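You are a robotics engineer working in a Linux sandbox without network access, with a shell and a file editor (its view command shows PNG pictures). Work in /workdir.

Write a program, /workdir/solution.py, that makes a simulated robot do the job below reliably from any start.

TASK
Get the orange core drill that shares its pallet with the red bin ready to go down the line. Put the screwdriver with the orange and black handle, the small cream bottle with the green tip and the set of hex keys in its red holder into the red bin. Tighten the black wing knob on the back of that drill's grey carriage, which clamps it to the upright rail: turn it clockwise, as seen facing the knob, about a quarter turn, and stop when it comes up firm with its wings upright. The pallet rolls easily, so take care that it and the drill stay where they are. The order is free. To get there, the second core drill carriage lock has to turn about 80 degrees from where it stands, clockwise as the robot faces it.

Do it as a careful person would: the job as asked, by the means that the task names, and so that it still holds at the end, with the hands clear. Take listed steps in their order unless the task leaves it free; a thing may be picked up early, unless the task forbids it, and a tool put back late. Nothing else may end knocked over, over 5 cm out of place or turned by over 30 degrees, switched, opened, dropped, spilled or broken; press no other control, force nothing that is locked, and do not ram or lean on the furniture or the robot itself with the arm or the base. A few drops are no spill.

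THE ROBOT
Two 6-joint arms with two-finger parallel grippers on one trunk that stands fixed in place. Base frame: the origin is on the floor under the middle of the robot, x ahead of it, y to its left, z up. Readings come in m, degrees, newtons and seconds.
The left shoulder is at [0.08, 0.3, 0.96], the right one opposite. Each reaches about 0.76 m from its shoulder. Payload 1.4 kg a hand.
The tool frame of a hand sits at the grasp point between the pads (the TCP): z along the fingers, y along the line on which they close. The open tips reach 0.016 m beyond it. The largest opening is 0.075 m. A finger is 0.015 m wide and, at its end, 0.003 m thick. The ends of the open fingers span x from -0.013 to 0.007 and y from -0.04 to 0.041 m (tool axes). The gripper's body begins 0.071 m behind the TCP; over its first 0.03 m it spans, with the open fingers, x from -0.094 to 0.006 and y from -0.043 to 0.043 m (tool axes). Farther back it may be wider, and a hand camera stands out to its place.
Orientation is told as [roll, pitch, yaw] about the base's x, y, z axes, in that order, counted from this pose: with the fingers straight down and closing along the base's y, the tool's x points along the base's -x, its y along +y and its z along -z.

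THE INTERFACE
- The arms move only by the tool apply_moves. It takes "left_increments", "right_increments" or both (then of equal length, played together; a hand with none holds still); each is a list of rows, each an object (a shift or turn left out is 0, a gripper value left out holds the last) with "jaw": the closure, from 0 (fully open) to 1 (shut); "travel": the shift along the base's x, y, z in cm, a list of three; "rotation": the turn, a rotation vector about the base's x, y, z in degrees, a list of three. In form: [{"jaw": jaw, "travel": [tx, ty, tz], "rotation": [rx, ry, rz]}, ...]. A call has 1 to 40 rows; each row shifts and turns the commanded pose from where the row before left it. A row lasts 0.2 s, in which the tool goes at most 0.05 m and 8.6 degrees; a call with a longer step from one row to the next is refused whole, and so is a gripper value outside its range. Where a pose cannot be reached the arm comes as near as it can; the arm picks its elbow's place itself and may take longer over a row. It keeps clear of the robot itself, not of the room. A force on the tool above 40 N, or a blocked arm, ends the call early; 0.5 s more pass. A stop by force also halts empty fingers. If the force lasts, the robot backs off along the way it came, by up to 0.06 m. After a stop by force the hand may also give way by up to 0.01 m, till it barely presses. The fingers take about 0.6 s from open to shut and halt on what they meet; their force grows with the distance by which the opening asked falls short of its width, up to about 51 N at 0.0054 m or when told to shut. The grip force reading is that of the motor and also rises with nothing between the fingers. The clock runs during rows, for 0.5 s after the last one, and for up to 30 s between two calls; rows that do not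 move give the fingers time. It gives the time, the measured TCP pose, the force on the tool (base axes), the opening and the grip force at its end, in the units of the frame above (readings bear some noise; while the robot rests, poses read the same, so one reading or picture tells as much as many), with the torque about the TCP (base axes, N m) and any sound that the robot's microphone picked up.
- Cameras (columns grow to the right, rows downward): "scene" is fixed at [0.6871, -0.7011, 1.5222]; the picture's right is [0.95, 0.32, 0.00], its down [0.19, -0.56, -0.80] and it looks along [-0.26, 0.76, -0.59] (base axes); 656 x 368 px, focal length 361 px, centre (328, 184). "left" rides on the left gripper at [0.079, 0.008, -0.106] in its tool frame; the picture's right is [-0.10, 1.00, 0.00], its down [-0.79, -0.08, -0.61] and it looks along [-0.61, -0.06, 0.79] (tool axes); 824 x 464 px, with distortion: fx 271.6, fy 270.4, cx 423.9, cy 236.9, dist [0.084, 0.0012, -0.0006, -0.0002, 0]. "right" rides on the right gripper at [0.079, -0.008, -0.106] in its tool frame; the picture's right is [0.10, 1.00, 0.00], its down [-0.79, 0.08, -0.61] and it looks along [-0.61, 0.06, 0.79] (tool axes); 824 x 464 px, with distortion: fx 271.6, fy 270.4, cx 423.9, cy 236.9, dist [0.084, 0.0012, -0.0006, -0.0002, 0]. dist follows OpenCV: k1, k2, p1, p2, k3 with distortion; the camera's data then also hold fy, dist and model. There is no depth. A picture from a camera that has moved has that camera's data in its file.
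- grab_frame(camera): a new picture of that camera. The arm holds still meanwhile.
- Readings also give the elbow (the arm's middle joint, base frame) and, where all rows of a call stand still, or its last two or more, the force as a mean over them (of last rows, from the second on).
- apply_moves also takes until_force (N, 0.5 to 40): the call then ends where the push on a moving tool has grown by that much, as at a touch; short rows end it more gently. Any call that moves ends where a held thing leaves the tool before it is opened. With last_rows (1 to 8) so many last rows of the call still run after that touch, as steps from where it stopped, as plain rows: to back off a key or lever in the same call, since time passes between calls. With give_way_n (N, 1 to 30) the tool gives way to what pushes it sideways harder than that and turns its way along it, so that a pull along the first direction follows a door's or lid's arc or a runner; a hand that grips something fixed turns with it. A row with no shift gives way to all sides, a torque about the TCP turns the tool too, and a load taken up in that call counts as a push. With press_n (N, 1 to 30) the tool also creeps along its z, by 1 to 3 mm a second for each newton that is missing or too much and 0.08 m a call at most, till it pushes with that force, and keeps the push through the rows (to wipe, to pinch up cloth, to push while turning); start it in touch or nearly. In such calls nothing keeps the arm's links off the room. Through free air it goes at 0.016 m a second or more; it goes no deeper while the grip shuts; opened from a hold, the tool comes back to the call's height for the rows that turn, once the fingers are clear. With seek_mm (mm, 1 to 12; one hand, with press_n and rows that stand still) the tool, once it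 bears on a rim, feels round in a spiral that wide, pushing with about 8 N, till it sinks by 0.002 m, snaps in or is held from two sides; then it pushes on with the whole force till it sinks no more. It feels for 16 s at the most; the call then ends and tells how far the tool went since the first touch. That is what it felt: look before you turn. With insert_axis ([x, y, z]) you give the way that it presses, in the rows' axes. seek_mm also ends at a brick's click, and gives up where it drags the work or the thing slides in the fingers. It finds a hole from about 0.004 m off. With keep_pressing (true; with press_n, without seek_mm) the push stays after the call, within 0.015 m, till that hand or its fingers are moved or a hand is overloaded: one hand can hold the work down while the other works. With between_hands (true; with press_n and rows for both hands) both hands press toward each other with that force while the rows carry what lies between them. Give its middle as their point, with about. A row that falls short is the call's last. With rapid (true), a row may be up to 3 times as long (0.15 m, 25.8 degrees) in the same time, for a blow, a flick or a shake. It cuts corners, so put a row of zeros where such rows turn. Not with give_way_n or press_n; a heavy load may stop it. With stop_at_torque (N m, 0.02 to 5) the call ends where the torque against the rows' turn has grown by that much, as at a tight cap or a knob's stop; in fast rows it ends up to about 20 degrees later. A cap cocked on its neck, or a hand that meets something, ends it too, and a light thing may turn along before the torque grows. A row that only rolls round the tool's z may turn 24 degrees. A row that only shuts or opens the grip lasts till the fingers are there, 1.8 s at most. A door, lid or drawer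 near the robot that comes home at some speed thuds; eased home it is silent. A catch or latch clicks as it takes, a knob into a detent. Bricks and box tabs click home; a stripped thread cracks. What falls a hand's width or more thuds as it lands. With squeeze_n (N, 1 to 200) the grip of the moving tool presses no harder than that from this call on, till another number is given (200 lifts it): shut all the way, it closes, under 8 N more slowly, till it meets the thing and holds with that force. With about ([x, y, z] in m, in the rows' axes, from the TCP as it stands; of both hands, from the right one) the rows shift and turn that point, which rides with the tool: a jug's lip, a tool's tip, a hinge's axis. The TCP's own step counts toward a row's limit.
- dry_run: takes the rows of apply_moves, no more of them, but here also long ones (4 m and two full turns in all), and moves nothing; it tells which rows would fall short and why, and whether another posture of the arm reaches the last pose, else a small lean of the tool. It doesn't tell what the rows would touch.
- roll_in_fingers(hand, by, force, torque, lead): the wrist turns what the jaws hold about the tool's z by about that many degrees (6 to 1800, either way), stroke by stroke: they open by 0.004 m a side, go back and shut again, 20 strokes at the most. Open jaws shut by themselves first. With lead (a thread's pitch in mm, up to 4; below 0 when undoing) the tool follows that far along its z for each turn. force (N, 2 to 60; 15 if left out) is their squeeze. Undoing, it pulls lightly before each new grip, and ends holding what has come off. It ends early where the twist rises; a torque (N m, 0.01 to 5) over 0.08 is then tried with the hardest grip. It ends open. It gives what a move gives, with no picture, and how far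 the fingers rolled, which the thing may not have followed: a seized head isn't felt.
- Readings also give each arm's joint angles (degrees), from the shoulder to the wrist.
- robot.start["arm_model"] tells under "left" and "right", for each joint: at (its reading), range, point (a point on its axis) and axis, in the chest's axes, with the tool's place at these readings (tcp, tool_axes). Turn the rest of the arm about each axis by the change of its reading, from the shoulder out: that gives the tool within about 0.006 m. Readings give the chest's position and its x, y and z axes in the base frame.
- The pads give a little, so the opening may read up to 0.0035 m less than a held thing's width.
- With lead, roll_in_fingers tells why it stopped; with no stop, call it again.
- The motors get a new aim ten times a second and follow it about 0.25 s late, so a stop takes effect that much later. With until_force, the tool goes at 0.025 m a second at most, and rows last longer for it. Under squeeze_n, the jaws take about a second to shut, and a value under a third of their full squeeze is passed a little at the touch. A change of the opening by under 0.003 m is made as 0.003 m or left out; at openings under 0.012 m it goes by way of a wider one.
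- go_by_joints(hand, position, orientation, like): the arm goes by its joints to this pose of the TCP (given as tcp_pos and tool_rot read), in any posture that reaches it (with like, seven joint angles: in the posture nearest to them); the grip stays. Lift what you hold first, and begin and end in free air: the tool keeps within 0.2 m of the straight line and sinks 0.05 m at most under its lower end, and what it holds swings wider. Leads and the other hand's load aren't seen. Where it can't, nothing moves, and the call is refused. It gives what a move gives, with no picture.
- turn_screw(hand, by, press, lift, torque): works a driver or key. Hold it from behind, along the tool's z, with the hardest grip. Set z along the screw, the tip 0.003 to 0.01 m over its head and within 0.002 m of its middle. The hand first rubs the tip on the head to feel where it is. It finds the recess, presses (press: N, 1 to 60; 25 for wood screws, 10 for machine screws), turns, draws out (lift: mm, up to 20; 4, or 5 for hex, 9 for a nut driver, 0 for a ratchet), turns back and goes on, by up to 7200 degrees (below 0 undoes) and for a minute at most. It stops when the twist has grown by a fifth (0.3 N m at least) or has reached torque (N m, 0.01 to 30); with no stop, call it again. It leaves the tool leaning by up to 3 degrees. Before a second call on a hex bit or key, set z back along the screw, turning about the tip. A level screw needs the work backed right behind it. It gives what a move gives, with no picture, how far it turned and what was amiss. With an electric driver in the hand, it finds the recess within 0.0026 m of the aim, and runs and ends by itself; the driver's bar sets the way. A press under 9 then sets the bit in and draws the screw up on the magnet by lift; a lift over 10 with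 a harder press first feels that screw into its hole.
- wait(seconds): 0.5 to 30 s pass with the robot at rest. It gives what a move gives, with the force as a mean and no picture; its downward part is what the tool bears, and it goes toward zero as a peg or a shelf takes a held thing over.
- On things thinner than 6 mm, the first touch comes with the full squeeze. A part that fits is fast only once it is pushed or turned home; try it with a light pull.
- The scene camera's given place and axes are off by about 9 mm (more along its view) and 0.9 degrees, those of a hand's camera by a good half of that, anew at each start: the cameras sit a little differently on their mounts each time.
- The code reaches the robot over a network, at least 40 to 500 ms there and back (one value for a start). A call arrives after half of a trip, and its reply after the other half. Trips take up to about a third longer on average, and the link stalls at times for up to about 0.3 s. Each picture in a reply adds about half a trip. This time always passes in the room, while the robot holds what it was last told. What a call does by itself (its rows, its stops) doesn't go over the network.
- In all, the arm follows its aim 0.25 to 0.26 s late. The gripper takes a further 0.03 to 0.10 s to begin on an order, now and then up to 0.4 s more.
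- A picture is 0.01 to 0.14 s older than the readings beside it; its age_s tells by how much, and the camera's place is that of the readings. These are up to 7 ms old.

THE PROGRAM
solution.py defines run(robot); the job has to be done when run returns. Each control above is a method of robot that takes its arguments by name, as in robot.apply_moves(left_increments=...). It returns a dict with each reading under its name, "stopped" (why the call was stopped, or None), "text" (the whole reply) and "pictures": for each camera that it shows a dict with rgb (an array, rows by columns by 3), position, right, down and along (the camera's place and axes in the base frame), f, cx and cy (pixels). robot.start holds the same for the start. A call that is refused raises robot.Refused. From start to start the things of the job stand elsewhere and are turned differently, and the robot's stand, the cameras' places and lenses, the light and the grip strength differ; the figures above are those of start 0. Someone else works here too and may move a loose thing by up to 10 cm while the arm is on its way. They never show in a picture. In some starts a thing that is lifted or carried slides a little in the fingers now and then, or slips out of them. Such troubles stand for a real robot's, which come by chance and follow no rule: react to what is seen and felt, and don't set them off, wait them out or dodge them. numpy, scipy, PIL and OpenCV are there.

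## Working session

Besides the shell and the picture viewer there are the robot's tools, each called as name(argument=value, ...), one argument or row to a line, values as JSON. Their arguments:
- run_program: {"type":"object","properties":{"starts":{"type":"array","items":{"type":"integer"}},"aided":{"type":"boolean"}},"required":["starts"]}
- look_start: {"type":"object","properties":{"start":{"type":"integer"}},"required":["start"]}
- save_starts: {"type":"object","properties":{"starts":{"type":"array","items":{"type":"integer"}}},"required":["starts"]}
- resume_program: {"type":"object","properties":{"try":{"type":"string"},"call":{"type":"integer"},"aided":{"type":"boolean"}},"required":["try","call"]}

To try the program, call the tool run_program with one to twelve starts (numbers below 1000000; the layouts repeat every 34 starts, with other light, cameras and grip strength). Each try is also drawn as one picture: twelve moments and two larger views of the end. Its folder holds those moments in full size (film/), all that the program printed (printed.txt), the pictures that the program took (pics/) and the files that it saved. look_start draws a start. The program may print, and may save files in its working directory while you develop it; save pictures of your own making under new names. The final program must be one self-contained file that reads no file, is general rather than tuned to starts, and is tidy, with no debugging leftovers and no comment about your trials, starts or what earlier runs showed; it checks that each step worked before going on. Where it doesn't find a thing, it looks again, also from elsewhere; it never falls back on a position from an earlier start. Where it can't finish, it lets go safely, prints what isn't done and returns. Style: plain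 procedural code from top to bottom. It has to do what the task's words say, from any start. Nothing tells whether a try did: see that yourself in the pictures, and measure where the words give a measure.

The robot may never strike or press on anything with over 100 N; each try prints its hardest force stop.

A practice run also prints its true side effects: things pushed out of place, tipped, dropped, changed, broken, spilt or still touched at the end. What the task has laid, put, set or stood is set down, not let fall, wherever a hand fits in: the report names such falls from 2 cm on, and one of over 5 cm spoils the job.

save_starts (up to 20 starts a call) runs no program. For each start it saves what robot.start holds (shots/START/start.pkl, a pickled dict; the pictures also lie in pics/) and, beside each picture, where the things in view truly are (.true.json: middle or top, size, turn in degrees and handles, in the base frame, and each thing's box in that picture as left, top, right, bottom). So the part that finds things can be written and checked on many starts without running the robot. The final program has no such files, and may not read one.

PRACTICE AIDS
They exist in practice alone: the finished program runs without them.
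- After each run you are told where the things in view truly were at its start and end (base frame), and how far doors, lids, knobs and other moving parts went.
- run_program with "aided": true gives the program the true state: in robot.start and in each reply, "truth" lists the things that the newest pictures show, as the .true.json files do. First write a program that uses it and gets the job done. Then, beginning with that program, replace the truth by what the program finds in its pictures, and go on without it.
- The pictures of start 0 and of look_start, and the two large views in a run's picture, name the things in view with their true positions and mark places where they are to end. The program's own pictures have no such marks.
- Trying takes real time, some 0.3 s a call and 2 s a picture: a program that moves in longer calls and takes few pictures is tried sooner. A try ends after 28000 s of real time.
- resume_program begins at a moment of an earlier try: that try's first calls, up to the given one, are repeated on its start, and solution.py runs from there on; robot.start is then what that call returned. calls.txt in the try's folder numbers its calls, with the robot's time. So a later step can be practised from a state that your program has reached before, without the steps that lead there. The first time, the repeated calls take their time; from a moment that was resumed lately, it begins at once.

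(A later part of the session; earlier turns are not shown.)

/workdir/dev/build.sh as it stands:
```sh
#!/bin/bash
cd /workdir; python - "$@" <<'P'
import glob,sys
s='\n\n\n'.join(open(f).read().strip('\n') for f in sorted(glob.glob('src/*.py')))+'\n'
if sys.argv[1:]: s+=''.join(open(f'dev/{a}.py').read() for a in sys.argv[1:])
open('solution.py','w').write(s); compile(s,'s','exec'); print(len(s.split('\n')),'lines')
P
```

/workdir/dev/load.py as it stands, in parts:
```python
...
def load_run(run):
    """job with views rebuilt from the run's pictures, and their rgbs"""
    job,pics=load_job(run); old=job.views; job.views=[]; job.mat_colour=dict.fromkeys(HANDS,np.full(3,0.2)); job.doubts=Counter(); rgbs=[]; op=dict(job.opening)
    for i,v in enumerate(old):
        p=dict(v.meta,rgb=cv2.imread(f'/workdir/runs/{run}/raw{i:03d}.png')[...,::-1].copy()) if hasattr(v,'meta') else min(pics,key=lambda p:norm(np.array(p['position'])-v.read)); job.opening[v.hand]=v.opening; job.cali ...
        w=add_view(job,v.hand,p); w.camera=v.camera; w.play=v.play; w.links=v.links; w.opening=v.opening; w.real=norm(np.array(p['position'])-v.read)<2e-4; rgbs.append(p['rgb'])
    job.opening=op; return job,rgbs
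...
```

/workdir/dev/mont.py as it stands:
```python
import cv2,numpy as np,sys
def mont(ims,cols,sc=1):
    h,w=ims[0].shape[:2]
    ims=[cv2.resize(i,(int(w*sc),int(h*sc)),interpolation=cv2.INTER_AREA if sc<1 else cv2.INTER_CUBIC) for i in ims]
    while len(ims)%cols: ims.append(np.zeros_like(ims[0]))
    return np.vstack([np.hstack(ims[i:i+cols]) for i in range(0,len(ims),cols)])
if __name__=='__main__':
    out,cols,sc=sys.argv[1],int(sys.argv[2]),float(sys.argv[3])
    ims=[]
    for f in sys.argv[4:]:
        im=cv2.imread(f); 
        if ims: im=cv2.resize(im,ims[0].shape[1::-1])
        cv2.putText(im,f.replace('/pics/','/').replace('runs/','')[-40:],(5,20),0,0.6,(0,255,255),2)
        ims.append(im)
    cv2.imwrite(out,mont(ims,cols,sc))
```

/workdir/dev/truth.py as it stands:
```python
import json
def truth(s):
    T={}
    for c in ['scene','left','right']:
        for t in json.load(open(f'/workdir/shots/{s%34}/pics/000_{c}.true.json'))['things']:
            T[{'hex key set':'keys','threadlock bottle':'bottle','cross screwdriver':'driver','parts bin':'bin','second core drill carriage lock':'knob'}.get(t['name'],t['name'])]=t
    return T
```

```bash
cd /workdir && cat src/50_moving.py src/60_job.py
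```

```text
# ---------------------------------------------------------------- moving and looking

# How far each joint stays behind its aim by friction, and the torque that turns it by a radian.
FRICTION = np.array([0.28, 0.85, 0.4, 0.25, 0.35, 0.33]) * DEG
JOINT_STIFFNESS = np.array([80, 80, 80, 10, 10, 10])


class Setback(Exception):
    """A step didn't work; the job goes on from a fresh look."""


def read_tool(reply, hand):
    axes = Rotation.from_euler("xyz", reply[hand + "_tool_rot"], degrees=True).as_matrix()
    return frame(reply[hand + "_tcp_pos"], axes * [-1, 1, -1])


def note_readings(job, reply):
    for hand in HANDS:
        job.joints[hand] = joints_for(hand, NO_FLAWS, read_tool(reply, hand))
        job.opening[hand] = reply[hand + "_grip_width"]
    job.readings = reply
    if job.held:
        job.pose[job.held] = tool_now(job, job.holder) @ job.grip


def send(job, hand, rows, **options):
    """Runs rows on one arm; why they were stopped, or None."""
    try:
        reply = job.robot.apply_moves(**{hand + "_increments": rows}, **options)
    except job.robot.Refused as refusal:
        raise Setback(f"a move was refused: {refusal}") from refusal
    note_readings(job, reply)
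    if reply["stopped"]:
        job.aim[hand], job.sag[hand] = job.joints[hand], np.zeros(6)
    if reply["stopped"] or "out of reach" in reply["text"]:
        job.unsure.add(hand)
    return reply["stopped"]


def reset_aim(job, hand):
    """Makes an arm's present pose its aim, from which rows count; a stop leaves that aim unknown."""
    job.unsure.discard(hand)
    position, orientation, like = (list(job.readings[hand + key]) for key in ("_tcp_pos", "_tool_rot", "_joint angles"))
    with suppress(job.robot.Refused):
        reply = job.robot.go_by_joints(hand=hand, position=position, orientation=orientation, like=like)
        job.aim[hand], job.sag[hand] = joints_for(hand, NO_FLAWS, read_tool(job.readings, hand)), np.zeros(6)
        note_readings(job, reply)


def rows_along(hand, aims, pace):
    """Even rows along a line of joint aims, and the aim at the end of each."""
    dense = np.vstack([np.linspace(a, b, 12, endpoint=False) for a, b in zip(aims, aims[1:])] + [aims[-1]])
    tools = tool_pose(hand, NO_FLAWS, dense)
    steps = difference(tools[1:], tools[:-1])
    lengths = np.maximum(norm(steps[:, :3], axis=1) / 0.042, norm(steps[:, 3:], axis=1) / (7.5 * DEG))
    along = np.r_[0, np.cumsum(lengths + 1e-9)]
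    marks = np.linspace(0, along[-1], int(along[-1] / pace) + 2)
    ends = np.transpose([np.interp(marks, along, joint) for joint in dense.T])
    tools = tool_pose(hand, NO_FLAWS, ends)
    return [{"travel": (100 * step[:3]).tolist(), "rotation": (step[3:] / DEG).tolist()}
            for step in difference(tools[1:], tools[:-1])], ends[1:]


def sag(job, hand, joints):
    """How far the weight of what a hand carries turns each joint."""
    if hand != job.holder:
        return np.zeros(6)
    heights = body_of(job.held, tool_pose(hand, NO_FLAWS, joints + 0.001 * np.eye(7, 6, -1)) @ job.grip)[:, 2]
    return THINGS[job.held].weight * (heights[0] - heights[1:]) / 0.001 / JOINT_STIFFNESS


def drive(job, hand, path, pace=1.0, friction=FRICTION, **options):
    """Leads an arm through joint waypoints, making up for friction and sag; why it was stopped, or None."""
    aims, last = [job.aim[hand]], job.joints[hand]
    lead = job.aim[hand] + job.sag[hand] - last
    for joints in path:
        lead = np.where(np.abs(joints - last) > 0.08 * DEG, friction * np.sign(joints - last), lead)
        job.sag[hand] = sag(job, hand, joints)
        aims += [last + lead - sag(job, hand, last), joints + lead - job.sag[hand]]
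        last = joints
    rows, ends = rows_along(hand, aims, pace)
    for first in range(0, len(rows), 39):
        job.aim[hand] = ends[first:first + 39][-1]
        stopped = send(job, hand, rows[first:first + 39] + [{}], **options)
        if stopped:
            return stopped
    return None


def move(job, hand, path, pace=1.0, friction=FRICTION):
    stopped = drive(job, hand, path, pace, friction)
    if stopped:
        raise Setback(f"the {hand} arm was stopped")


def line_to(job, hand, tool):
    """Joint waypoints that take the tool straight to a pose, as far as the joints allow."""
    start = tool_now(job, hand)
    step = difference(tool, start)
    shares = np.linspace(0, 1, int(norm(step[:3]) / 0.02 + norm(step[3:]) / 0.15) + 2)[1:]
    path = joints_for(hand, job.flaws[hand], nudged(start, np.outer(shares, step)))
    return np.clip(path, LOWEST - 2 * DEG, HIGHEST + DEG)


def glide(job, hand, tool, pace=0.4, corrections=0):
    """Moves the tool straight to a pose, and then makes up for what it falls short."""
    job.way_out.setdefault(hand, tool_now(job, hand)[:3, 3])
    path = line_to(job, hand, tool)
    move(job, hand, path, pace)
    for _ in range(corrections):
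        error = difference(tool, tool_now(job, hand))
        if norm(error[:3]) + 0.1 * norm(error[3:]) < 0.0022:
            break
        lead = (job.aim[hand] + job.sag[hand] - job.joints[hand]) * np.sign(path[-1] - job.joints[hand])
        move(job, hand, path[-1:], pace, np.clip(lead, 0.8 * FRICTION, 1.8 * FRICTION))


def way_clearance(job, hand, joints, boxes):
    """How near the arm and what it holds come to the solids."""
    room = arm_clearance(job, hand, joints, job.opening[hand], boxes)
    if hand == job.holder:
        load = placed(tool_pose(hand, job.flaws[hand], joints) @ job.grip, OUTLINE[job.held])
        room = np.minimum(room, np.minimum(distance(load, boxes), load[..., 2] - MAT_Z).min(-1))
    return room


def travel(job, hand, goal):
    """Takes an arm to these joints by the shortest of some ways that keep well clear of everything."""
    job.way_out.pop(hand, None)
    if hand in job.unsure:
        reset_aim(job, hand)
    start, boxes = job.joints[hand], obstacles(job, hand) + [WHERE_THINGS_MAY_BE] * bool(job.lost - {"knob"})
    if np.abs(goal - start).max() < 1.5 * DEG:
        return
    ends = way_clearance(job, hand, np.array([start, goal]), boxes)
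    bends = np.array([start + (goal - start) * share for share in (1 / 3, 2 / 3)])
    best, spread = None, np.array([15, 15, 15, 15, 12, 20]) * DEG
    for count in (1, 120, 120, 120, 120):
        detours = rng.normal(size=(count, 2, 6)) * 0.7 + rng.normal(size=(count, 1, 6)) * 0.7
        detours *= spread * rng.random((count, 1, 1)) * (np.arange(count) > 0)[:, None, None]
        vias = np.clip(bends + detours, LOWEST + 3 * DEG, HIGHEST - 3 * DEG)
        corners = np.concatenate([np.tile(start, (count, 1, 1)), vias, np.tile(goal, (count, 1, 1))], 1)
        joints = np.linspace(corners[:, :-1], corners[:, 1:], 10, axis=2)
        lengths = norm(np.diff(corners, axis=1) * [1, 1, 1, 0.6, 0.5, 0.3], axis=2)
        room = way_clearance(job, hand, joints, boxes)
        costs = (lengths * (1 + np.mean((np.maximum(0.04 - room, 0) / 0.01)**2, 2))).sum(1)
        costs += 1e3 * np.maximum(min(0.015, ends.min() - 0.001) - room.min((1, 2)), 0)
        best = costs.argmin()
        bends = vias[best]
        if room[best].min() > 0.04:
            break
    if room[best].min() < min(0.004, ends.min() - 0.004):
        raise Setback(f"the {hand} arm has no clear way")
    move(job, hand, [*bends, goal], 0.8 if job.held else 1.0)


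def park(job, hand):
    travel(job, hand, mirrored(hand, PARKED))


def set_opening(job, hand, opening, squeeze=200):
    if opening == 0 or abs(opening - job.opening[hand]) > 0.003:
        send(job, hand, [{"jaw": float(np.clip(1 - opening / FULL_OPENING, 0, 1))}], squeeze_n=squeeze)


def snap(job, hand):
    view = add_view(job, hand, job.robot.grab_frame(camera=hand)["pictures"][hand])
    job.joints[hand] = view.joints
    return view


def look(job, hand):
    """Takes a picture, and brings the calibration and all loose things up to date with it."""
    view = snap(job, hand)
    link_view(job, len(job.views) - 1, 8, 6)
    calibrate(job, 2)
    if job.held:
        job.pose[job.held] = tool_now(job, job.holder) @ job.grip
        follow(job, job.held, view)
        job.grip = inv(tool_now(job, job.holder)) @ job.pose[job.held]
    contents = {name: inv(job.pose["bin"]) @ job.pose[name] for name in TO_PUT_AWAY if in_bin(job, name)}
    for name in ("bin", *TO_PUT_AWAY[::-1]):
        if name in contents:
            job.pose[name] = job.pose["bin"] @ contents[name]
        if name not in job.lost and name != job.held:
            follow(job, name, view)
    return view
# ---------------------------------------------------------------- getting to know the pallet

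# Joint angles for views down on the pallet and ahead to the drill, all short of it and above the things.
LOOKING_DOWN = ((-15, 18, 88, 77, -9, 69), (-34, 29, 61, 63, -31, 39), (-38, 35, 54, 66, -1, 82),
                (-27, 30, 81, 74, 1, -51), (-21, 19, 70, 63, 9, -84))
LOOKING_AHEAD = ((-10, 13, 120, -17, 38, -79), (-3, 9, 145, -40, 25, -75))


def begin(robot):
    """All that is known about the job, as it stands at the start."""
    job = SimpleNamespace(
        robot=robot, joints={}, opening={}, unsure=set(), way_out={},
        mount={}, fit={}, flaws={}, calibrated=False, views=[], mat_colour=dict.fromkeys(HANDS, np.full(3, 0.2)),
        pose={}, lost=set(THINGS), doubts=Counter(), relays=Counter(), held=None, holder=None, grip=None, plan=None)
    note_readings(job, robot.start)
    job.aim, job.sag = dict(job.joints), dict.fromkeys(HANDS, np.zeros(6))
    for hand in HANDS:
        picture = robot.start["pictures"][hand]
        job.mount[hand] = inv(read_tool(robot.start, hand)) @ read_camera(picture)
        job.fit[hand], job.flaws[hand] = NO_FLAWS, NO_FLAWS
        add_view(job, hand, picture)
    return job


def go_to_lookout(job, hand, degrees):
    """Takes an arm to these joint angles, with its fingers shut so that they hide little."""
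    park(job, other_hand(hand))
    travel(job, hand, mirrored(hand, degrees))
    if hand != job.holder and job.opening[hand] > 0.003:
        set_opening(job, hand, 0, 20)


def survey(job):
    """Looks over the pallet with both hands, calibrates the arms, and finds the things."""
    drive(job, "right", [mirrored("right", PARKED)])
    for hand in HANDS:
        for degrees in LOOKING_DOWN + LOOKING_AHEAD:
            try:
                go_to_lookout(job, hand, degrees)
                snap(job, hand)
            except Setback as setback:
                recover(job, setback)
    for reach in (20, 5):
        for index in range(len(job.views)):
            link_view(job, index, reach, 8)
        calibrate(job, 5)
    job.calibrated = True
    seek_lost(job, job.views)


def seek_lost(job, views):
    """Seeks the bin, then the drill near it, and then all else near the drill."""
    for name in ("bin", "drill", "knob", *reversed(TO_PUT_AWAY)):
        usable = [view for view in views if name != "knob" or faces_knob(job, view)]
        if name in job.lost and search(job, name, usable) and name == "knob":
            job.pose["drill"][:2, 3] = job.pose["knob"][:2, 3]
        if name in job.lost & {"bin", "drill"}:
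            return


def faces_knob(job, view):
    return unit(job.pose["drill"][:3, 3] + KNOB_HEIGHT * Z - view.camera[:3, 3])[0] > 0.7


def look_around(job, wanted):
    """If any of the wanted things is lost, seeks it in new views from all sides, taken with the empty hands."""
    if job.lost & wanted:
        views = []
        for hand in sorted(HANDS.keys() - {job.holder}):
            for degrees in LOOKING_DOWN + LOOKING_AHEAD * bool(job.lost & wanted & {"drill", "knob"}):
                go_to_lookout(job, hand, degrees + rng.uniform(-3, 3, 6))
                views.append(look(job, hand))
        seek_lost(job, views)


def recover(job, setback):
    """Takes each hand back to where it last stood in free air."""
    print(f"Trying again: {setback}.")
    if job.held and job.opening[job.holder] < 0.015:
        job.lost.add(job.held)
        job.held = job.holder = None
    for hand, position in job.way_out.items():
        drive(job, hand, line_to(job, hand, frame(position, tool_now(job, hand)[:3, :3])), 0.4)
    job.way_out.clear()


# ---------------------------------------------------------------- the knob

KNOB_OPENING = 0.036
FIRM = 0.35
# The wings' angles at which the torque is felt.
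TWIST_STAGES = np.r_[25, 50, 75:112:4] * DEG


def wing_angle(job):
    """How far the knob's wings are turned clockwise from level."""
    return np.arctan2(job.pose["knob"][2, 1], job.pose["knob"][1, 1])


def knob_tool(job, back=0.0, onward=0.0):
    """The tool's pose for pinching the knob's wings, drawn back along its stem or turned on with it."""
    axes = about(X, onward) @ hand_axes(0, np.pi / 2, -np.pi / 2)
    return job.pose["knob"] @ frame(-(0.006 + back) * X, axes) @ frame(0.004 * X)


def look_at_knob(job, hand):
    if not follow(job, "knob", look(job, hand)):
        job.lost.add("knob")
        raise Setback("the knob wasn't seen where it should be")
    job.pose["drill"][:2, 3] = job.pose["knob"][:2, 3]


def reach_for_knob(job):
    """Brings the open fingers of the hand that can best turn the knob around its wings."""
    way = knob_tool(job, 0, np.linspace(-wing_angle(job), 105 * DEG - wing_angle(job), 6))
    hand = min(HANDS, key=lambda hand: joint_cost(joints_for(hand, job.flaws[hand], way)).max())
    park(job, other_hand(hand))
    set_opening(job, hand, KNOB_OPENING)
    travel(job, hand, joints_for(hand, job.flaws[hand], knob_tool(job, 0.08)))
    for back in (0.035, 0.0):
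        look_at_knob(job, hand)
        glide(job, hand, knob_tool(job, back), 0.35, 2)
    return hand


def twist_knob(job, hand):
    """Pinches the wings, turns them clockwise and lets go; whether they came up firm near upright."""
    set_opening(job, hand, 0, 35)
    start, turned, firm = wing_angle(job), 0.0, False
    for stage in TWIST_STAGES[TWIST_STAGES > min(start, np.pi / 2)]:
        if firm or not 0.003 < job.opening[hand] < 0.016:
            break
        arc = knob_tool(job, 0, np.linspace(turned, stage - start, 5)[1:])
        stopped = drive(job, hand, joints_for(hand, job.flaws[hand], arc), 0.4, stop_at_torque=2 * FIRM)
        turned, firm = stage - start, bool(stopped) or -job.readings[hand + "_torque"][0] > FIRM
    set_opening(job, hand, KNOB_OPENING)
    job.pose["knob"] = job.pose["knob"] @ frame(axes=about(X, min(turned, np.pi / 2 - start)))
    glide(job, hand, tool_now(job, hand) @ frame(-0.06 * Z))
    return firm and start + turned > 85 * DEG


def tighten_knob(job):
    """Whether the knob was turned until it came up firm with its wings upright."""
    firm = False
    for _ in range(7):
        try:
            look_around(job, {"knob"})
            if "knob" in job.lost:
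                continue
            if firm and wing_angle(job) > 82 * DEG:
                return True
            hand = reach_for_knob(job)
            firm = twist_knob(job, hand)
            look_at_knob(job, hand)
        except Setback as setback:
            recover(job, setback)
    return False


# ---------------------------------------------------------------- putting things away

def look_for_changes(job, hand):
    """Looks again, and gives the step up if something has been moved or is gone."""
    known = {"bin", *still_out(job)} - job.lost
    look(job, hand)
    if known & job.lost:
        raise Setback(f"the place of the {min(known & job.lost)} has changed")


def check_hold(job):
    if job.opening[job.holder] < 0.015:
        raise Setback(f"the {job.held} slipped out")


def pick_up(job, plan):
    name, hand = plan.name, plan.hand
    park(job, other_hand(hand))
    set_opening(job, hand, plan.opening)
    travel(job, hand, joints_for(hand, job.flaws[hand], raised(job.pose[name] @ inv(plan.grip), HOVER)))
    for height in (0.04, 0.0):
        look_for_changes(job, hand)
        tool = job.pose[name] @ inv(plan.grip)
        joints = joints_for(hand, job.flaws[hand], tool)
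        if np.any(joints < LOWEST) or np.any(joints > HIGHEST):
            raise Setback(f"the {name} can't be reached that way")
        glide(job, hand, raised(tool, height), 0.35, 2 * (height == 0))
    set_opening(job, hand, 0, THINGS[name].squeeze)
    if abs(job.opening[hand] - plan.width) > 0.009:
        set_opening(job, hand, plan.opening)
        job.lost.add(name)
        raise Setback(f"the fingers missed the {name}")
    job.held, job.holder, job.grip = name, hand, seated(name, inv(tool_now(job, hand)) @ job.pose[name])
    glide(job, hand, frame(HOVER * Z) @ tool_now(job, hand), 0.5)
    check_hold(job)


def over_spot(plan, height):
    return frame(height * Z) @ plan.release


def carry(job, plan):
    """Brings the thing over its spot, which is fitted to what is seen from there."""
    hand = plan.hand
    for _ in range(5):
        travel(job, hand, joints_for(hand, job.flaws[hand], over_spot(plan, HOVER)))
        check_hold(job)
        look(job, hand)
        if "bin" in job.lost:
            raise Setback("the place of the bin has changed")
        if not (refit_spot(job, plan, plan.goal) or refit_spot(job, plan, pallet_goal(plan.goal.rest))):
            break
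        step = difference(over_spot(plan, HOVER), tool_now(job, hand))
        if norm(step[:3]) + 0.1 * norm(step[3:]) < 0.035:
            return
    raise Setback(f"no spot for the {plan.name} was found")


def set_down(job, plan):
    """Lowers the thing, lets what is under it take its weight, and lets go."""
    name, hand = plan.name, plan.hand
    glide(job, hand, over_spot(plan, 0.075), 0.35, 2)
    glide(job, hand, over_spot(plan, 0), 0.25, 1)
    check_hold(job)
    if (tool_now(job, hand) - over_spot(plan, 0))[2, 3] > min(0.014 + 0.008 * len(plan.blocked), 0.035):
        plan.blocked.append(plan.spot)
        raise Setback(f"something was in the way of the {name}")
    job.held = job.holder = None
    move(job, hand, [job.joints[hand]])
    job.pose[name] = at_rest(name, tool_now(job, hand) @ job.grip, plan.goal.rest, MAT_Z + BIN_WALL * plan.goal.into_bin)
    set_opening(job, hand, job.opening[hand] + 2 * RELEASE_GAP + 0.001)
    glide(job, hand, raised(tool_now(job, hand), 0.03))
    glide(job, hand, frame((HOVER - 0.03) * Z) @ tool_now(job, hand), 0.7)
    job.relays[name] += not plan.goal.into_bin
    look(job, hand)


def still_out(job):
    return [name for name in TO_PUT_AWAY if not in_bin(job, name)]


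def move_one_thing(job):
    look_around(job, {"bin"} if job.held else {"bin", "drill", *TO_PUT_AWAY})
    if job.lost & {"bin", "drill"}:
        raise Setback("the bin or the drill wasn't found")
    if not job.held:
        job.plan = plan_next(job, [name for name in still_out(job) if name not in job.lost])
        pick_up(job, job.plan)
    carry(job, job.plan)
    set_down(job, job.plan)


def put_things_away(job):
    """Goes on until all is in the bin, or the same setback keeps coming up."""
    setbacks = Counter()
    for _ in range(50):
        if not still_out(job) or max(setbacks.values(), default=0) == 5:
            return
        try:
            move_one_thing(job)
            setbacks.clear()
        except Setback as setback:
            setbacks[str(setback)] += 1
            recover(job, setback)


def withdraw(job):
    """Sets down whatever is still held, right where it is, and parks the arms."""
    if job.held:
        hand, height = job.holder, underside(job.held, job.pose[job.held]) - MAT_Z
        drive(job, hand, line_to(job, hand, frame(-height * Z) @ tool_now(job, hand)), 0.3, until_force=10)
        job.held = job.holder = None
        set_opening(job, hand, job.opening[hand] + 2 * RELEASE_GAP)
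        drive(job, hand, line_to(job, hand, raised(tool_now(job, hand), HOVER)), 0.4)
    for hand in HANDS:
        park(job, hand)


def run(robot):
    job, knob_is_tight = begin(robot), False
    try:
        survey(job)
        knob_is_tight = tighten_knob(job)
        put_things_away(job)
        withdraw(job)
    except Setback as setback:
        print(f"Stopping here: {setback}.")
    for name in still_out(job):
        print(f"Not done: putting the {name} into the bin.")
    if not knob_is_tight:
        print("Not done: tightening the knob.")
```

```bash
cd /workdir && dev/build.sh hook && cat dev/refind.py dev/replay.py dev/drill.py dev/sum.py dev/hook.py; ls runs | tr '\n' ' '
```

```text
1625 lines
# re-find each thing from the 10 downward survey views, others known; then again with the thing blanked out (phantoms)
from load import *
for run in sys.argv[1:]:
    try: job,rgbs=load_run(run); sn=job.snapshots[0]
    except Exception as e: print(run,'skip'); continue
    views=[job.views[i] for i in (2,3,4,5,6,9,10,11,12,13)]; out=[]
    for n in TO_PUT_AWAY:
        restore(job,sn); p0=job.pose[n].copy(); t=sn['truth'].get(n)
        for k in range(2):
            job.lost={n}; ok=search(job,n,views)
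            if not ok: out.append(f'{n[:3]} NONE'); continue
            near=[narrowed(glimpse(job,v,n),n,job.pose[n],0.009,300) for v in views]; j=judge(near,n,job.pose[n])
            out.append(f'{n[:3]} {displacement(n,job.pose[n],p0)*1000:.0f}'+(f' a{j.agreement:.2f}/{j.area:.0f}' if k else ''))
        job.pose[n]=p0; keep=[v.colours for v in views]
        for v in views:
            d,_=cast(THINGS[n].parts,p0,v.camera[:3,3],np.float32(v.camera[:3,:3])@v.ways,0.008); v.colours=np.where(np.isfinite(d)&(v.colours!=UNSEEN),DARK,v.colours)
        job.lost={n}
        if search(job,n,views):
            near=[narrowed(glimpse(job,v,n),n,job.pose[n],0.009,300) for v in views]; j=judge(near,n,job.pose[n])
            out.append(f'PHANTOM {(job.pose[n][:2,3]*1000).round()} a{j.agreement:.2f}/{j.area:.0f}')
        for v,c in zip(views,keep): v.colours=c
    print(run,' | '.join(out),flush=True)
# replay all follow() calls of given runs with the current code
from load import *
names=sys.argv[1].split(',')
for run in sys.argv[2:]:
    job,rgbs=load_run(run)
    for sn in job.snapshots:
        n=sn['name']; kind='held' if n==sn['held'] else n
        if kind not in names: continue
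        v=restore(job,sn); job.doubts=Counter(); p0=job.pose[n].copy()
        near=[narrowed(glimpse(job,v,n),n,p0,0.025,2500)]; j0=judge(near,n,p0)
        follow(job,n,v); p=job.pose[n]; j=judge(near,n,p); t=sn['truth'].get(n)
        e0=(p0[:3,3]-t['centre'])*1000; e=(p[:3,3]-t['centre'])*1000
        ea=(sn['after'][:3,3]-t['centre'])*1000 if sn.get('after') is not None else None
        ang=f"wing {np.degrees(np.arctan2(p0[2,1],p0[1,1])):.0f}->{np.degrees(np.arctan2(p[2,1],p[1,1])):.0f} true {t['now']-90:.0f}" if n=='knob' else ''
        if kind=='bin' and n not in job.lost and sn.get('after') is not None: continue
        print(run,sn['view'],n,'LOST' if n in job.lost else 'same' if np.allclose(p,p0) else 'upd ',f'area {j0.area:.0f} agr {j0.agreement:.2f}->{j.agreement:.2f} tell {j.telling}',e0.round(),e.round(),None if ea is None else ea.round(),ang,flush=True)
import sys; sys.path.insert(0,'/workdir/dev')
from load import *
for run in sys.argv[1:]:
    try: job,rgbs=load_run(run); sn=job.snapshots[0]; T=sn['truth']; k=T['knob']['centre']
    except Exception as e: print(run,'skip'); continue
    off=sn['pose']['bin'][:2,3]-T['bin']['centre'][:2]
    views=job.views[:16]; true=frame([k[0]+off[0],k[1]+off[1],MAT_Z]); res=[]
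    for i in range(3):
        job.pose={'bin':sn['pose']['bin']}; job.lost=set(THINGS)-{'bin'}; job.held=None
        if not search(job,'drill',views): res.append('no drill'); continue
        s=str(((job.pose['drill']-true)[:2,3]*1000).round().astype(int))
        ok=search(job,'knob',[v for v in views if faces_knob(job,v)])
        res.append(s+(str(((job.pose['knob']-true)[:3,3]*1000-[0,0,374]).round().astype(int))+f'{np.degrees(wing_angle(job)):.0f}' if ok else 'NO KNOB'))
    print(run,'   '.join(res))
import sys,glob,re
for d in sorted(glob.glob(f'/workdir/runs/{sys.argv[1]}_*')):
    L=open(d+'/log.txt').read().split('\n'); print('==',d.split('/')[-1])
    for i,l in enumerate(L):
        if re.search(r'SETBACK|STOPPED|Traceback|Error|thud|sound|heard',l): print(l[:170])
        m=re.search(r'TRUTH moved (?!knob)(\S+( keys)?) \[(.*?)\] tilt (\d+)',l)
        if m and (max(abs(float(x)) for x in m.group(3).split())>12 or m.group(1)=='bin'): print(l[:170])
        m=re.search(r'glide.*err \[(.*?)\]',l)
        if m and max(abs(float(x)) for x in m.group(1).split())>9: print(l[:170])
        if 'END' in l: print(l[:190])
    print('   plans:',' | '.join(f'{m[0][:3]}{m[1][0]}{"B" if m[2]=="True" else "m"} c{m[3]} d{m[4]}' for m in re.findall(r'PLAN call \d+ (.*?) (left|right) bin=(\w+) cost (\S+).*drop (\S+)','\n'.join(L))))


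# ================================================================ DEV HOOK
import pickle, time, traceback, copy
_L = open('log.txt', 'w'); _T0 = time.time(); _TR = {}; _J = [None]; _RGB = []; _NOW = [0]
np.set_printoptions(precision=1, suppress=True, linewidth=200)
_NAMES = {'hex key set': 'hex keys', 'threadlock bottle': 'bottle', 'cross screwdriver': 'screwdriver', 'parts bin': 'bin', 'second core drill carriage lock': 'knob'}
def _log(*a): print(f'[{_NOW[0]:5.0f}]', *a, file=_L, flush=True)
class _Robot:
    def __init__(s, r): s.r = r; s.start = r.start; s.Refused = r.Refused; s.n = 0; s._truth(r.start)
    def _truth(s, rep):
        _NOW[0] = rep.get('time_s', _NOW[0]) or _NOW[0]
        for t in rep.get('truth') or []:
            n = _NAMES.get(t['name'])
            if n:
                old = _TR.get(n); _TR[n] = t
                if old and n != getattr(_J[0], 'held', None) and (norm(np.subtract(old['centre'], t['centre'])) > 0.0025 or abs(old.get('now', 0) - t.get('now', 0)) > 0.5):
                    _log('   TRUTH moved', n, np.subtract(t['centre'], old['centre']) * 1000, 'tilt', t.get('tilt'), t.get('now', ''))
    def __getattr__(s, k):
        def f(**kw):
            rep = getattr(s.r, k)(**kw); s.n += 1; s._truth(rep); s.last = rep
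            if rep.get('stopped'): _log('   STOPPED', rep['stopped'])
            snd = [l for l in rep.get('text', '').split('\n') if 'sound' in l.lower() or 'heard' in l.lower()]
            if snd: _log('   ', snd)
            if k == 'grab_frame': _RGB.append(next(iter(rep['pictures'].values()))['rgb'])
            return rep
        return f
def _err(job, n):
    p = job.pose.get(n)
    if p is None or n in job.lost: return f'{n[:4]} LOST'
    yaw = np.degrees(np.arctan2(p[1, 0], p[0, 0])); t = _TR.get(n)
    if n == 'knob': yaw = np.degrees(np.arctan2(p[2, 1], p[1, 1]))
    if t is None: return f'{n[:4]} @{p[0,3]*1e3:.0f},{p[1,3]*1e3:.0f},{p[2,3]*1e3:.0f} {yaw:.0f}'
    e = (p[:3, 3] - t['centre']) * 1000
    a = yaw - (t['now'] - 90) if n == 'knob' else (yaw - t['yaw'] - 90 * (n == 'bin') + 90) % 180 - 90
    return f'{n[:4]} {e[0]:.0f},{e[1]:.0f},{e[2]:.0f}' + (f' {a:.1f}' if abs(p[2, 0]) < .7 else '')
def _overlay(job,view,rgb):
    im=cv2.cvtColor(rgb,cv2.COLOR_RGB2BGR); eye=view.camera[:3,3]; ways=np.float32(view.camera[:3,:3])@ray_grid(view.lens,view.shape); D=np.full(ways.shape[1],np.inf); L=np.zeros(len(D),int)
    for k,(n,p) in enumerate(job.pose.items()):
        if n in job.lost: continue
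        d,pt=cast([q for q in THINGS[n].parts if q.paint>CLUTTER],p,eye,ways); L=np.where(d<D,pt.astype(int)+20*k,L); D=np.minimum(d,D)
    L=np.where(view.colours==UNSEEN,-1,L).reshape(232,412); e=np.zeros(L.shape,bool); e[:-1]|=L[:-1]!=L[1:]; e[:,:-1]|=L[:,:-1]!=L[:,1:]
    r,c=np.nonzero(e); im[2*r+1,2*c+1]=im[2*r,2*c+1]=im[2*r+1,2*c]=(255,255,0)
    return im
def _wrap(name, after=None, before=None):
    f = globals()[name]
    def g(*a, **k):
        if before: before(*a, **k)
        r = f(*a, **k)
        if after: after(r, *a, **k)
        return r
    globals()[name] = g
def _state(job): return ' | '.join(_err(job, n) for n in THINGS if n != 'drill')
def _after_look(view, job, hand, *a):
    i = len(job.views) - 1
    _log(f'look {i} {hand} links {len(view.links)} play {np.abs(view.play).max():.1f}:', _state(job), f'grip {job.grip[:3,3]*1000}' if job.held else '')
    cv2.imwrite(f'look{i:03d}.jpg', _overlay(job, view, _RGB[-1]), [1, 88])
def _after_survey(r, job):
    _log('survey', [len(v.links) for v in job.views], _state(job), 'drill yaw', np.degrees(job.pose['drill'][1, 0]).round(1) if 'drill' in job.pose else None)
    for h in HANDS: _log('  fit', h, job.fit[h])
    cv2.imwrite('survey.jpg', np.vstack([np.hstack([_overlay(job, job.views[i + 2], _RGB[i]) for i in row]) for row in ((1, 4), (5, 8), (11, 12))]), [1, 85])
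def _after_plan(p, job, *a):
    if p is None: return _log('PLAN none')
    tool = p.spot @ inv(p.grip)
    _log(f'PLAN call {job.robot.n} {p.name} {p.hand} bin={p.goal.into_bin} cost {p.cost:.1f} tilt {np.degrees(np.arctan2(-tool[2,0],-tool[2,2])):.0f} open {p.opening*1000:.0f} spot', p.spot[:3, 3] * 1000, f'drop {(p.spot[2,3]+extent(p.name,p.goal.rest)[0][2]-MAT_Z-.003*p.goal.into_bin)*1000:.0f}')
def _after_glide(r, job, hand, tool, *a, **k):
    e = difference(tool_now(job, hand), tool); _log('  glide', hand, tool[:3, 3] * 1000, 'err', e[:3] * 1000, f'{np.degrees(norm(e[3:])):.1f}', 'F', job.robot.last.get(hand + '_ft_force'), f'w {job.opening[hand]*1000:.1f}')
_wrap('begin', lambda job, *a: _J.__setitem__(0, job)); _wrap('look', _after_look); _wrap('survey', _after_survey)
_wrap('plan_next', _after_plan); _wrap('refit_spot', lambda r, job, p, g: _after_plan(p, job)); _wrap('glide', _after_glide)
_wrap('set_opening', lambda r, job, hand, o, *a: _log(f'  jaw {hand} {o*1000:.0f} -> {job.opening[hand]*1000:.1f}'))
_wrap('search', lambda r, job, n, views, *a: _log('  search', n, len(views), r) if job.calibrated and (r or len(views) > 1 or n not in job.lost) else None)
_wrap('recover', before=lambda job, s: _log('SETBACK call', job.robot.n, s))
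_SN = []; _DR = []
def _snapshot(job, name, view):
    _SN.append(dict(name=name, view=len(job.views) - 1, camera=view.camera.copy(), pose=copy.deepcopy(job.pose), lost=set(job.lost), held=job.held, holder=job.holder, joints=dict(job.joints), flaws=dict(job.flaws), truth=copy.deepcopy(_TR)))
def _snap_after(r, job, name, view): _SN[-1]['after'] = None if name in job.lost else job.pose[name].copy()
_wrap('follow', _snap_after, _snapshot)
_wrap('add_view', lambda v, job, hand, p: (setattr(v, 'opening', job.opening[hand]), setattr(v, 'read', p['position']), setattr(v, 'calibrated', job.calibrated), setattr(v, 'meta', {k: x for k, x in p.items() if k != 'rgb'}), cv2.imwrite(f'raw{len(job.views)-1:03d}.png', np.uint8(p['rgb'])[..., ::-1])))
_send = send
def send(job, hand, rows, **o):
    before = job.joints[hand]; aim = job.aim[hand]; r = _send(job, hand, rows, **o)
    _DR.append(dict(t=_NOW[0], hand=hand, before=before, aim=aim, joints=job.joints[hand], sag=job.sag[hand], held=job.held if job.holder == hand else None, grip=job.grip, rows=rows, stopped=r, F=job.robot.last.get(hand + '_ft_force'), M=job.robot.last.get(hand + '_torque'), text=job.robot.last['text']))
    return r
_wrap('look_at_knob', lambda r, job, hand: _log('  knob', _err(job, 'knob'), 'true', _TR.get('knob', {}).get('now')))
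_run = run
def run(robot):
    try:
        _run(_Robot(robot))
    except Exception:
        _log(traceback.format_exc()); print(traceback.format_exc()[-200:])
    job = _J[0]; _log('END', _state(job), f'real {time.time()-_T0:.0f} cpu {time.process_time():.0f} views {len(job.views)}')
    job.robot = job.plan = None; job.snapshots = _SN; job.drives = _DR
    for v in job.views: v.texture = v.bare = v.shade = v.ways = v.colours = None
    import gzip; pickle.dump(job, gzip.open('job.pkl.gz', 'wb', 1))
002_start1 004_start0 005_start0 006_start10 006_start12 006_start2 007_start15 007_start17 008_start0 008_start2 009_start12 009_start16 010_start12 010_start16 011_start10 011_start17 011_start2 011_start21 011_start30 011_start9 012_start9 013_start1 013_start17 013_start3 013_start4 013_start5 013_start6 013_start7 013_start9 014_start0 014_start11 014_start13 014_start14 014_start15 014_start18 014_start19 014_start20 014_start22 014_start8 015_start14 015_start19 015_start20 015_start22 015_start23 015_start24 015_start25 015_start26 015_start27 015_start28 015_start29 015_start31 016_start10 016_start11 016_start18 016_start25 016_start26 016_start28 016_start29 016_start3 016_start32 016_start33 016_start4 016_start5 
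```

```bash
cd /workdir/dev && export OMP_NUM_THREADS=1 && (timeout 550 python refind.py 015_start25 015_start26 015_start14 016_start18 016_start11 016_start33 016_start3 016_start4 015_start22 015_start31 > ../out/refind.txt 2>&1 &) ; timeout 550 python replay.py held,bin,knob 016_start18 016_start11 016_start33 015_start22 > ../out/replay.txt 2>&1; sleep 100; cat ../out/refind.txt; cut -c1-190 ../out/replay.txt | head -90
```

```text
015_start25 scr 1 | scr 2 a0.79/10077 | hex 0 | hex 1 a0.79/31239 | bot 1 | bot 0 a0.91/16216
015_start26 scr 2 | scr 3 a0.82/10969 | hex 1 | hex 1 a0.86/34381 | bot 1 | bot 2 a0.96/22488
015_start14 scr 3 | scr 4 a0.69/11051 | hex 1 | hex 1 a0.76/30597 | bot 0 | bot 0 a0.84/18355
016_start18 16 knob upd  area 241 agr 0.76->0.90 tell True [-9.  0. -2.] [-9.  1. -1.] [-9.  1. -1.] wing -0->0 true 0
016_start18 17 knob upd  area 209 agr 0.88->0.90 tell True [-9.  1. -1.] [-9.  1. -1.] [-9.  1. -1.] wing -0->-1 true 0
016_start18 18 knob upd  area 269 agr 0.78->0.88 tell True [-9.  1. -1.] [-9.  1. -0.] [-9.  1. -0.] wing 90->90 true 90
016_start18 21 screwdriver upd  area 584 agr 0.86->0.91 tell True [-9.  1.  0.] [-9.  1. -1.] [-9.  1. -1.] 
016_start18 36 screwdriver upd  area 531 agr 0.86->0.97 tell True [-9. -2.  1.] [-9. -2.  2.] [-9. -2.  3.] 
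016_start18 50 hex keys upd  area 454 agr 0.68->0.68 tell False [-7.  1. -0.] [-7.  1.  1.] [-7.  1.  2.] 
016_start18 51 hex keys upd  area 386 agr 0.63->0.65 tell False [-7.  0.  2.] [-7.  0.  5.] [-7.  0.  5.] 
016_start18 52 hex keys upd  area 345 agr 0.61->0.67 tell False [-7. -0.  5.] [-7.  0.  6.] [-7.  0.  7.] 
016_start18 53 hex keys upd  area 305 agr 0.66->0.67 tell False [-7. -1.  7.] [-7. -1.  6.] [-7. -1.  7.] 
016_start18 54 hex keys upd  area 301 agr 0.66->0.66 tell False [-7.  0.  8.] [-7.  0.  7.] [-7.  0.  7.] 
016_start18 68 bottle upd  area 2502 agr 0.79->0.80 tell False [-7. -1.  3.] [-7. -1.  2.] [-7. -1.  2.] 
016_start18 69 bottle upd  area 2485 agr 0.79->0.80 tell False [-6.  1.  2.] [-6.  1.  2.] [-6.  1.  2.] 
016_start18 70 bottle upd  area 2537 agr 0.76->0.76 tell False [-8. -2.  0.] [-8. -2. -0.] [-8. -2. -0.] 
016_start11 16 knob upd  area 221 agr 0.67->0.85 tell True [ 3.  1. -2.] [ 3.  1. -3.] [ 3.  1. -3.] wing 1->1 true 0
016_start11 17 knob upd  area 219 agr 0.83->0.88 tell True [ 3.  1. -3.] [ 3.  1. -3.] [ 3.  1. -3.] wing 1->3 true 0
016_start11 18 knob upd  area 234 agr 0.16->0.87 tell True [ 3.  1. -3.] [ 3.  3. -3.] [ 3.  3. -3.] wing 90->89 true 90
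016_start11 21 screwdriver upd  area 445 agr 0.70->0.73 tell True [3. 3. 1.] [3. 4. 0.] [3. 3. 1.] 
016_start11 25 hex keys upd  area 622 agr 0.73->0.79 tell False [ 6. -2. -0.] [ 6. -2.  2.] [ 6. -2.  1.] 
016_start11 27 bin upd  area 4913 agr 0.76->0.83 tell True [ 5. 15.  0.] [7. 7. 0.] None 
016_start11 40 bottle upd  area 2523 agr 0.80->0.85 tell False [ 3.  0. -0.] [3. 0. 3.] [3. 0. 3.] 
016_start33 16 knob upd  area 229 agr 0.81->0.94 tell True [-19.   7.  -1.] [-19.   7.  -2.] [-19.   6.  -3.] wing -0->2 true 0
016_start33 17 knob upd  area 233 agr 0.83->0.86 tell True [-19.   6.  -3.] [-19.   7.  -2.] [-19.   7.  -2.] wing 1->4 true 0
016_start33 18 knob upd  area 227 agr -0.04->0.90 tell True [-19.   7.  -2.] [-19.  10.  -2.] [-19.  10.  -2.] wing 90->89 true 90
016_start33 21 screwdriver upd  area 994 agr 0.72->0.74 tell True [-17.   9.  -0.] [-17.   8.  -1.] [-17.   8.  -1.] 
016_start33 25 screwdriver upd  area 531 agr 0.80->0.89 tell True [-17.   8.   0.] [-16.   7.  -1.] [-16.   7.  -0.] 
016_start33 39 hex keys upd  area 498 agr 0.63->0.67 tell False [-15.   7.  -1.] [-15.   7.   0.] [-15.   7.   1.] 
016_start33 43 bottle upd  area 2482 agr 0.70->0.75 tell False [-14.  11.   1.] [-14.  10.   4.] [-14.  10.   4.] 
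015_start22 16 knob upd  area 255 agr 0.91->0.89 tell True [-16.   2.  -1.] [-16.   2.  -1.] [-16.   2.  -1.] wing -1->-1 true 0
015_start22 17 knob upd  area 237 agr 0.84->0.86 tell True [-16.   2.  -1.] [-16.   2.  -2.] [-16.   2.  -2.] wing -1->-1 true 0
015_start22 18 knob upd  area 279 agr 0.61->0.80 tell True [-16.   2.  -2.] [-16.   1.  -1.] [-16.   1.  -1.] wing 90->91 true 90
015_start22 21 screwdriver upd  area 811 agr 0.59->0.63 tell True [-13.   3.   0.] [-13.   3.   2.] [-13.   3.   1.] 
015_start22 28 screwdriver upd  area 588 agr 0.83->0.86 tell True [-15.   3.   1.] [-15.   3.   2.] [-15.   3.   1.] 
015_start22 32 hex keys upd  area 1402 agr 0.41->0.42 tell True [-14.   2.  -0.] [-14.   2.   3.] [-14.   2.   3.] 
015_start22 36 bottle upd  area 2474 agr 0.52->0.53 tell False [-11.   4.   4.] [-11.   4.   5.] [-11.   4.   5.] 
```

```bash
sleep 240; cat /workdir/out/refind.txt; pgrep -fa refind
```

```text
015_start25 scr 1 | scr 2 a0.79/10077 | hex 0 | hex 1 a0.79/31239 | bot 1 | bot 0 a0.91/16216
015_start26 scr 2 | scr 3 a0.82/10969 | hex 1 | hex 1 a0.86/34381 | bot 1 | bot 2 a0.96/22488
015_start14 scr 3 | scr 4 a0.69/11051 | hex 1 | hex 1 a0.76/30597 | bot 0 | bot 0 a0.84/18355
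016_start18 scr 1 | scr 2 a0.82/10871 | hex 1 | hex 1 a0.86/29471 | bot 0 | bot 0 a0.92/21209
016_start11 scr 2 | scr 2 a0.91/11362 | PHANTOM [ 784. -441.] a0.48/1789 | hex 1 | hex 1 a0.84/32813 | PHANTOM [474. 102.] a0.89/20668 | bot 1 | bot 1 a0.93/17787
016_start33 scr 3 | scr 4 a0.73/5737 | PHANTOM [ 823. -437.] a0.64/2106 | hex 2 | hex 2 a0.83/25185 | bot 1 | bot 2 a0.93/16320
016_start3 scr 5 | scr 4 a0.82/5105 | PHANTOM [ 845. -448.] a0.66/2033 | hex 1 | hex 1 a0.74/27828 | bot 0 | bot 1 a0.88/18849
016_start4 scr 2 | scr 3 a0.82/11265 | hex 2 | hex 2 a0.80/32147 | bot 2 | bot 1 a0.93/22485
015_start22 scr 6 | scr 3 a0.79/7680 | hex 1 | hex 1 a0.81/30622 | bot 1 | bot 1 a0.84/20550
6625 timeout 550 python refind.py 015_start25 015_start26 015_start14 016_start18 016_start11 016_start33 016_start3 016_start4 015_start22 015_start31
```

```bash
cd /workdir/dev && cat load.py && cat t3.py && head -3 ../runs/016_start11/log.txt && head -1 ../runs/016_start33/log.txt && head -1 ../runs/016_start3/log.txt && python - <<'P'
from load import *
for r in ('016_start11','016_start33','016_start3'):
    job,rgbs=load_run(r); sn=job.snapshots[0]
    print(r,{n:(p[:3,3]*1000).round() for n,p in sn['pose'].items()})
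P
```

```text
import sys,time,glob,pickle,os; sys.path.insert(0,'/workdir/dev')
for f in sorted(glob.glob('/workdir/src/*.py')): exec(compile(open(f).read(),f,'exec'))
from truth import truth
from mont import mont
np.set_printoptions(precision=2,suppress=True,linewidth=170)
def true_poses(s):
    T=truth(s); P={}
    for n,k in (('bin','bin'),('bottle','bottle'),('hex keys','keys'),('screwdriver','driver')):
        t=T[k]; R=about(Z,(t['yaw']+90*(n=='bin'))*DEG); P[n]=frame(t['centre'],R@STANDING if n=='bottle' else R)
    k=T['knob']['centre']; P['drill']=frame([k[0],k[1],MAT_Z],about(Z,0.02)); return P
def perr(n,p,t):
    a=np.degrees(np.arctan2(p[1,0],p[0,0])-np.arctan2(t[1,0],t[0,0])); m=180 if n=='bin' else 360
    return f"{n[:4]} {(p[:3,3]-t[:3,3])[0]*1000:.0f},{(p[:3,3]-t[:3,3])[1]*1000:.0f},"+(f"{(a+m/2)%m-m/2:.1f}" if n!='bottle' else f'up{p[2,0]:.1f}')
def overlay(job,view,rgb):
    im=cv2.cvtColor(rgb,cv2.COLOR_RGB2BGR); eye=view.camera[:3,3]; ways=np.float32(view.camera[:3,:3])@ray_grid(view.lens,view.shape); D=np.full(ways.shape[1],np.inf); L=np.zeros(len(D),int)
    for k,(n,p) in enumerate(job.pose.items()):
        if n in job.lost: continue
        d,pt=cast([q for q in THINGS[n].parts if q.paint>CLUTTER],p,eye,ways); L=np.where(d<D,pt.astype(int)+20*k,L); D=np.minimum(d,D)
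    L=np.where(view.colours==UNSEEN,-1,L).reshape(232,412); e=np.zeros(L.shape,bool); e[:-1]|=L[:-1]!=L[1:]; e[:,:-1]|=L[:,:-1]!=L[:,1:]
    r,c=np.nonzero(e); im[2*r+1,2*c+1]=im[2*r,2*c+1]=im[2*r+1,2*c]=(255,255,0)
    return im
def load_job(run):
    import gzip,json
    job=pickle.load(gzip.open(f'/workdir/runs/{run}/job.pkl.gz')); files=sorted(glob.glob(f'/workdir/runs/{run}/pics/*_left.png')+glob.glob(f'/workdir/runs/{run}/pics/*_right.png'))
    pics=[dict(json.load(open(f[:-3]+'json')),rgb=cv2.imread(f)[...,::-1].copy()) for f in files]
    return job,pics
def load_run(run):
    """job with views rebuilt from the run's pictures, and their rgbs"""
    job,pics=load_job(run); old=job.views; job.views=[]; job.mat_colour=dict.fromkeys(HANDS,np.full(3,0.2)); job.doubts=Counter(); rgbs=[]; op=dict(job.opening)
    for i,v in enumerate(old):
        p=dict(v.meta,rgb=cv2.imread(f'/workdir/runs/{run}/raw{i:03d}.png')[...,::-1].copy()) if hasattr(v,'meta') else min(pics,key=lambda p:norm(np.array(p['position'])-v.read)); job.opening[v.hand]=v.opening; job.calibrated=v.calibrated
        w=add_view(job,v.hand,p); w.camera=v.camera; w.play=v.play; w.links=v.links; w.opening=v.opening; w.real=norm(np.array(p['position'])-v.read)<2e-4; rgbs.append(p['rgb'])
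    job.opening=op; return job,rgbs
def restore(job,sn):
    job.pose=dict(sn['pose']); job.lost=set(sn['lost']); job.held=sn['held']; job.holder=sn['holder']; job.joints=dict(sn['joints']); job.flaws=dict(sn['flaws']); v=job.views[sn['view']]; v.camera=sn['camera']; return v
from load import *
C=[('016_start18',38),('016_start18',56),('016_start18',72),('016_start26',23),('016_start33',27),('016_start4',39),('016_start11',28),('016_start25',27)]
for run,a in C[int(sys.argv[1])::2]:
    job,rgbs=load_run(run); sn=[s for s in job.snapshots if s['view']==a+9][-1]; views=job.views[a:a+10]
    for forget in (0,1):
      for rep in range(2):
        restore(job,sn); job.held=None; inside=[n for n in TO_PUT_AWAY if over_bin(job,frame(sn['truth'][n]['centre']))]; job.lost=set(inside)
        if forget:
            for n in inside: del job.pose[n]
        t=time.time(); seek_lost(job,views); off=job.pose['bin'][:3,3]-sn['truth']['bin']['centre']; o=[]
        for n in inside:
            T=sn['truth'][n]
            if n in job.lost: o.append(n[:3]+' LOST'); continue
            j=judge([narrowed(glimpse(job,v,n),n,job.pose[n],0.009,300) for v in views],n,job.pose[n])
            o.append(f"{n[:3]} {((job.pose[n][:3,3]-off-T['centre'])*1000).round()} {(np.degrees(heading_of(job.pose[n]))-T['yaw']+90)%180-90 if n!='bottle' else 0:.0f} a{j.agreement:.2f} {in_bin(job,n)}")
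        print(run,a,'forget' if forget else '      ',' | '.join(o),f'{time.time()-t:.0f}s',flush=True)
[   11]   jaw left 0 -> 0.0
[   41]   jaw right 0 -> 0.0
[   59]   search bin 16 True
[   11]   jaw left 0 -> 0.0
[   11]   jaw left 0 -> 0.0
016_start11 {'bin': array([565., 119., 755.]), 'drill': array([707., -41., 720.]), 'knob': array([ 707.,  -41., 1092.]), 'bottle': array([487., -43., 782.]), 'hex keys': array([645., -51., 734.]), 'screwdriver': array([ 608., -180.,  736.])}
016_start33 {'bin': array([576.,  89., 755.]), 'drill': array([635., -85., 720.]), 'knob': array([ 635.,  -85., 1093.]), 'bottle': array([498., -77., 782.]), 'hex keys': array([552., -96., 734.]), 'screwdriver': array([ 447., -229.,  736.])}
016_start3 {'bin': array([572.,  90., 755.]), 'drill': array([690., -94., 720.]), 'knob': array([ 690.,  -94., 1093.]), 'bottle': array([ 661., -110.,  782.]), 'hex keys': array([ 520., -119.,  734.]), 'screwdriver': array([ 630., -317.,  736.])}
```

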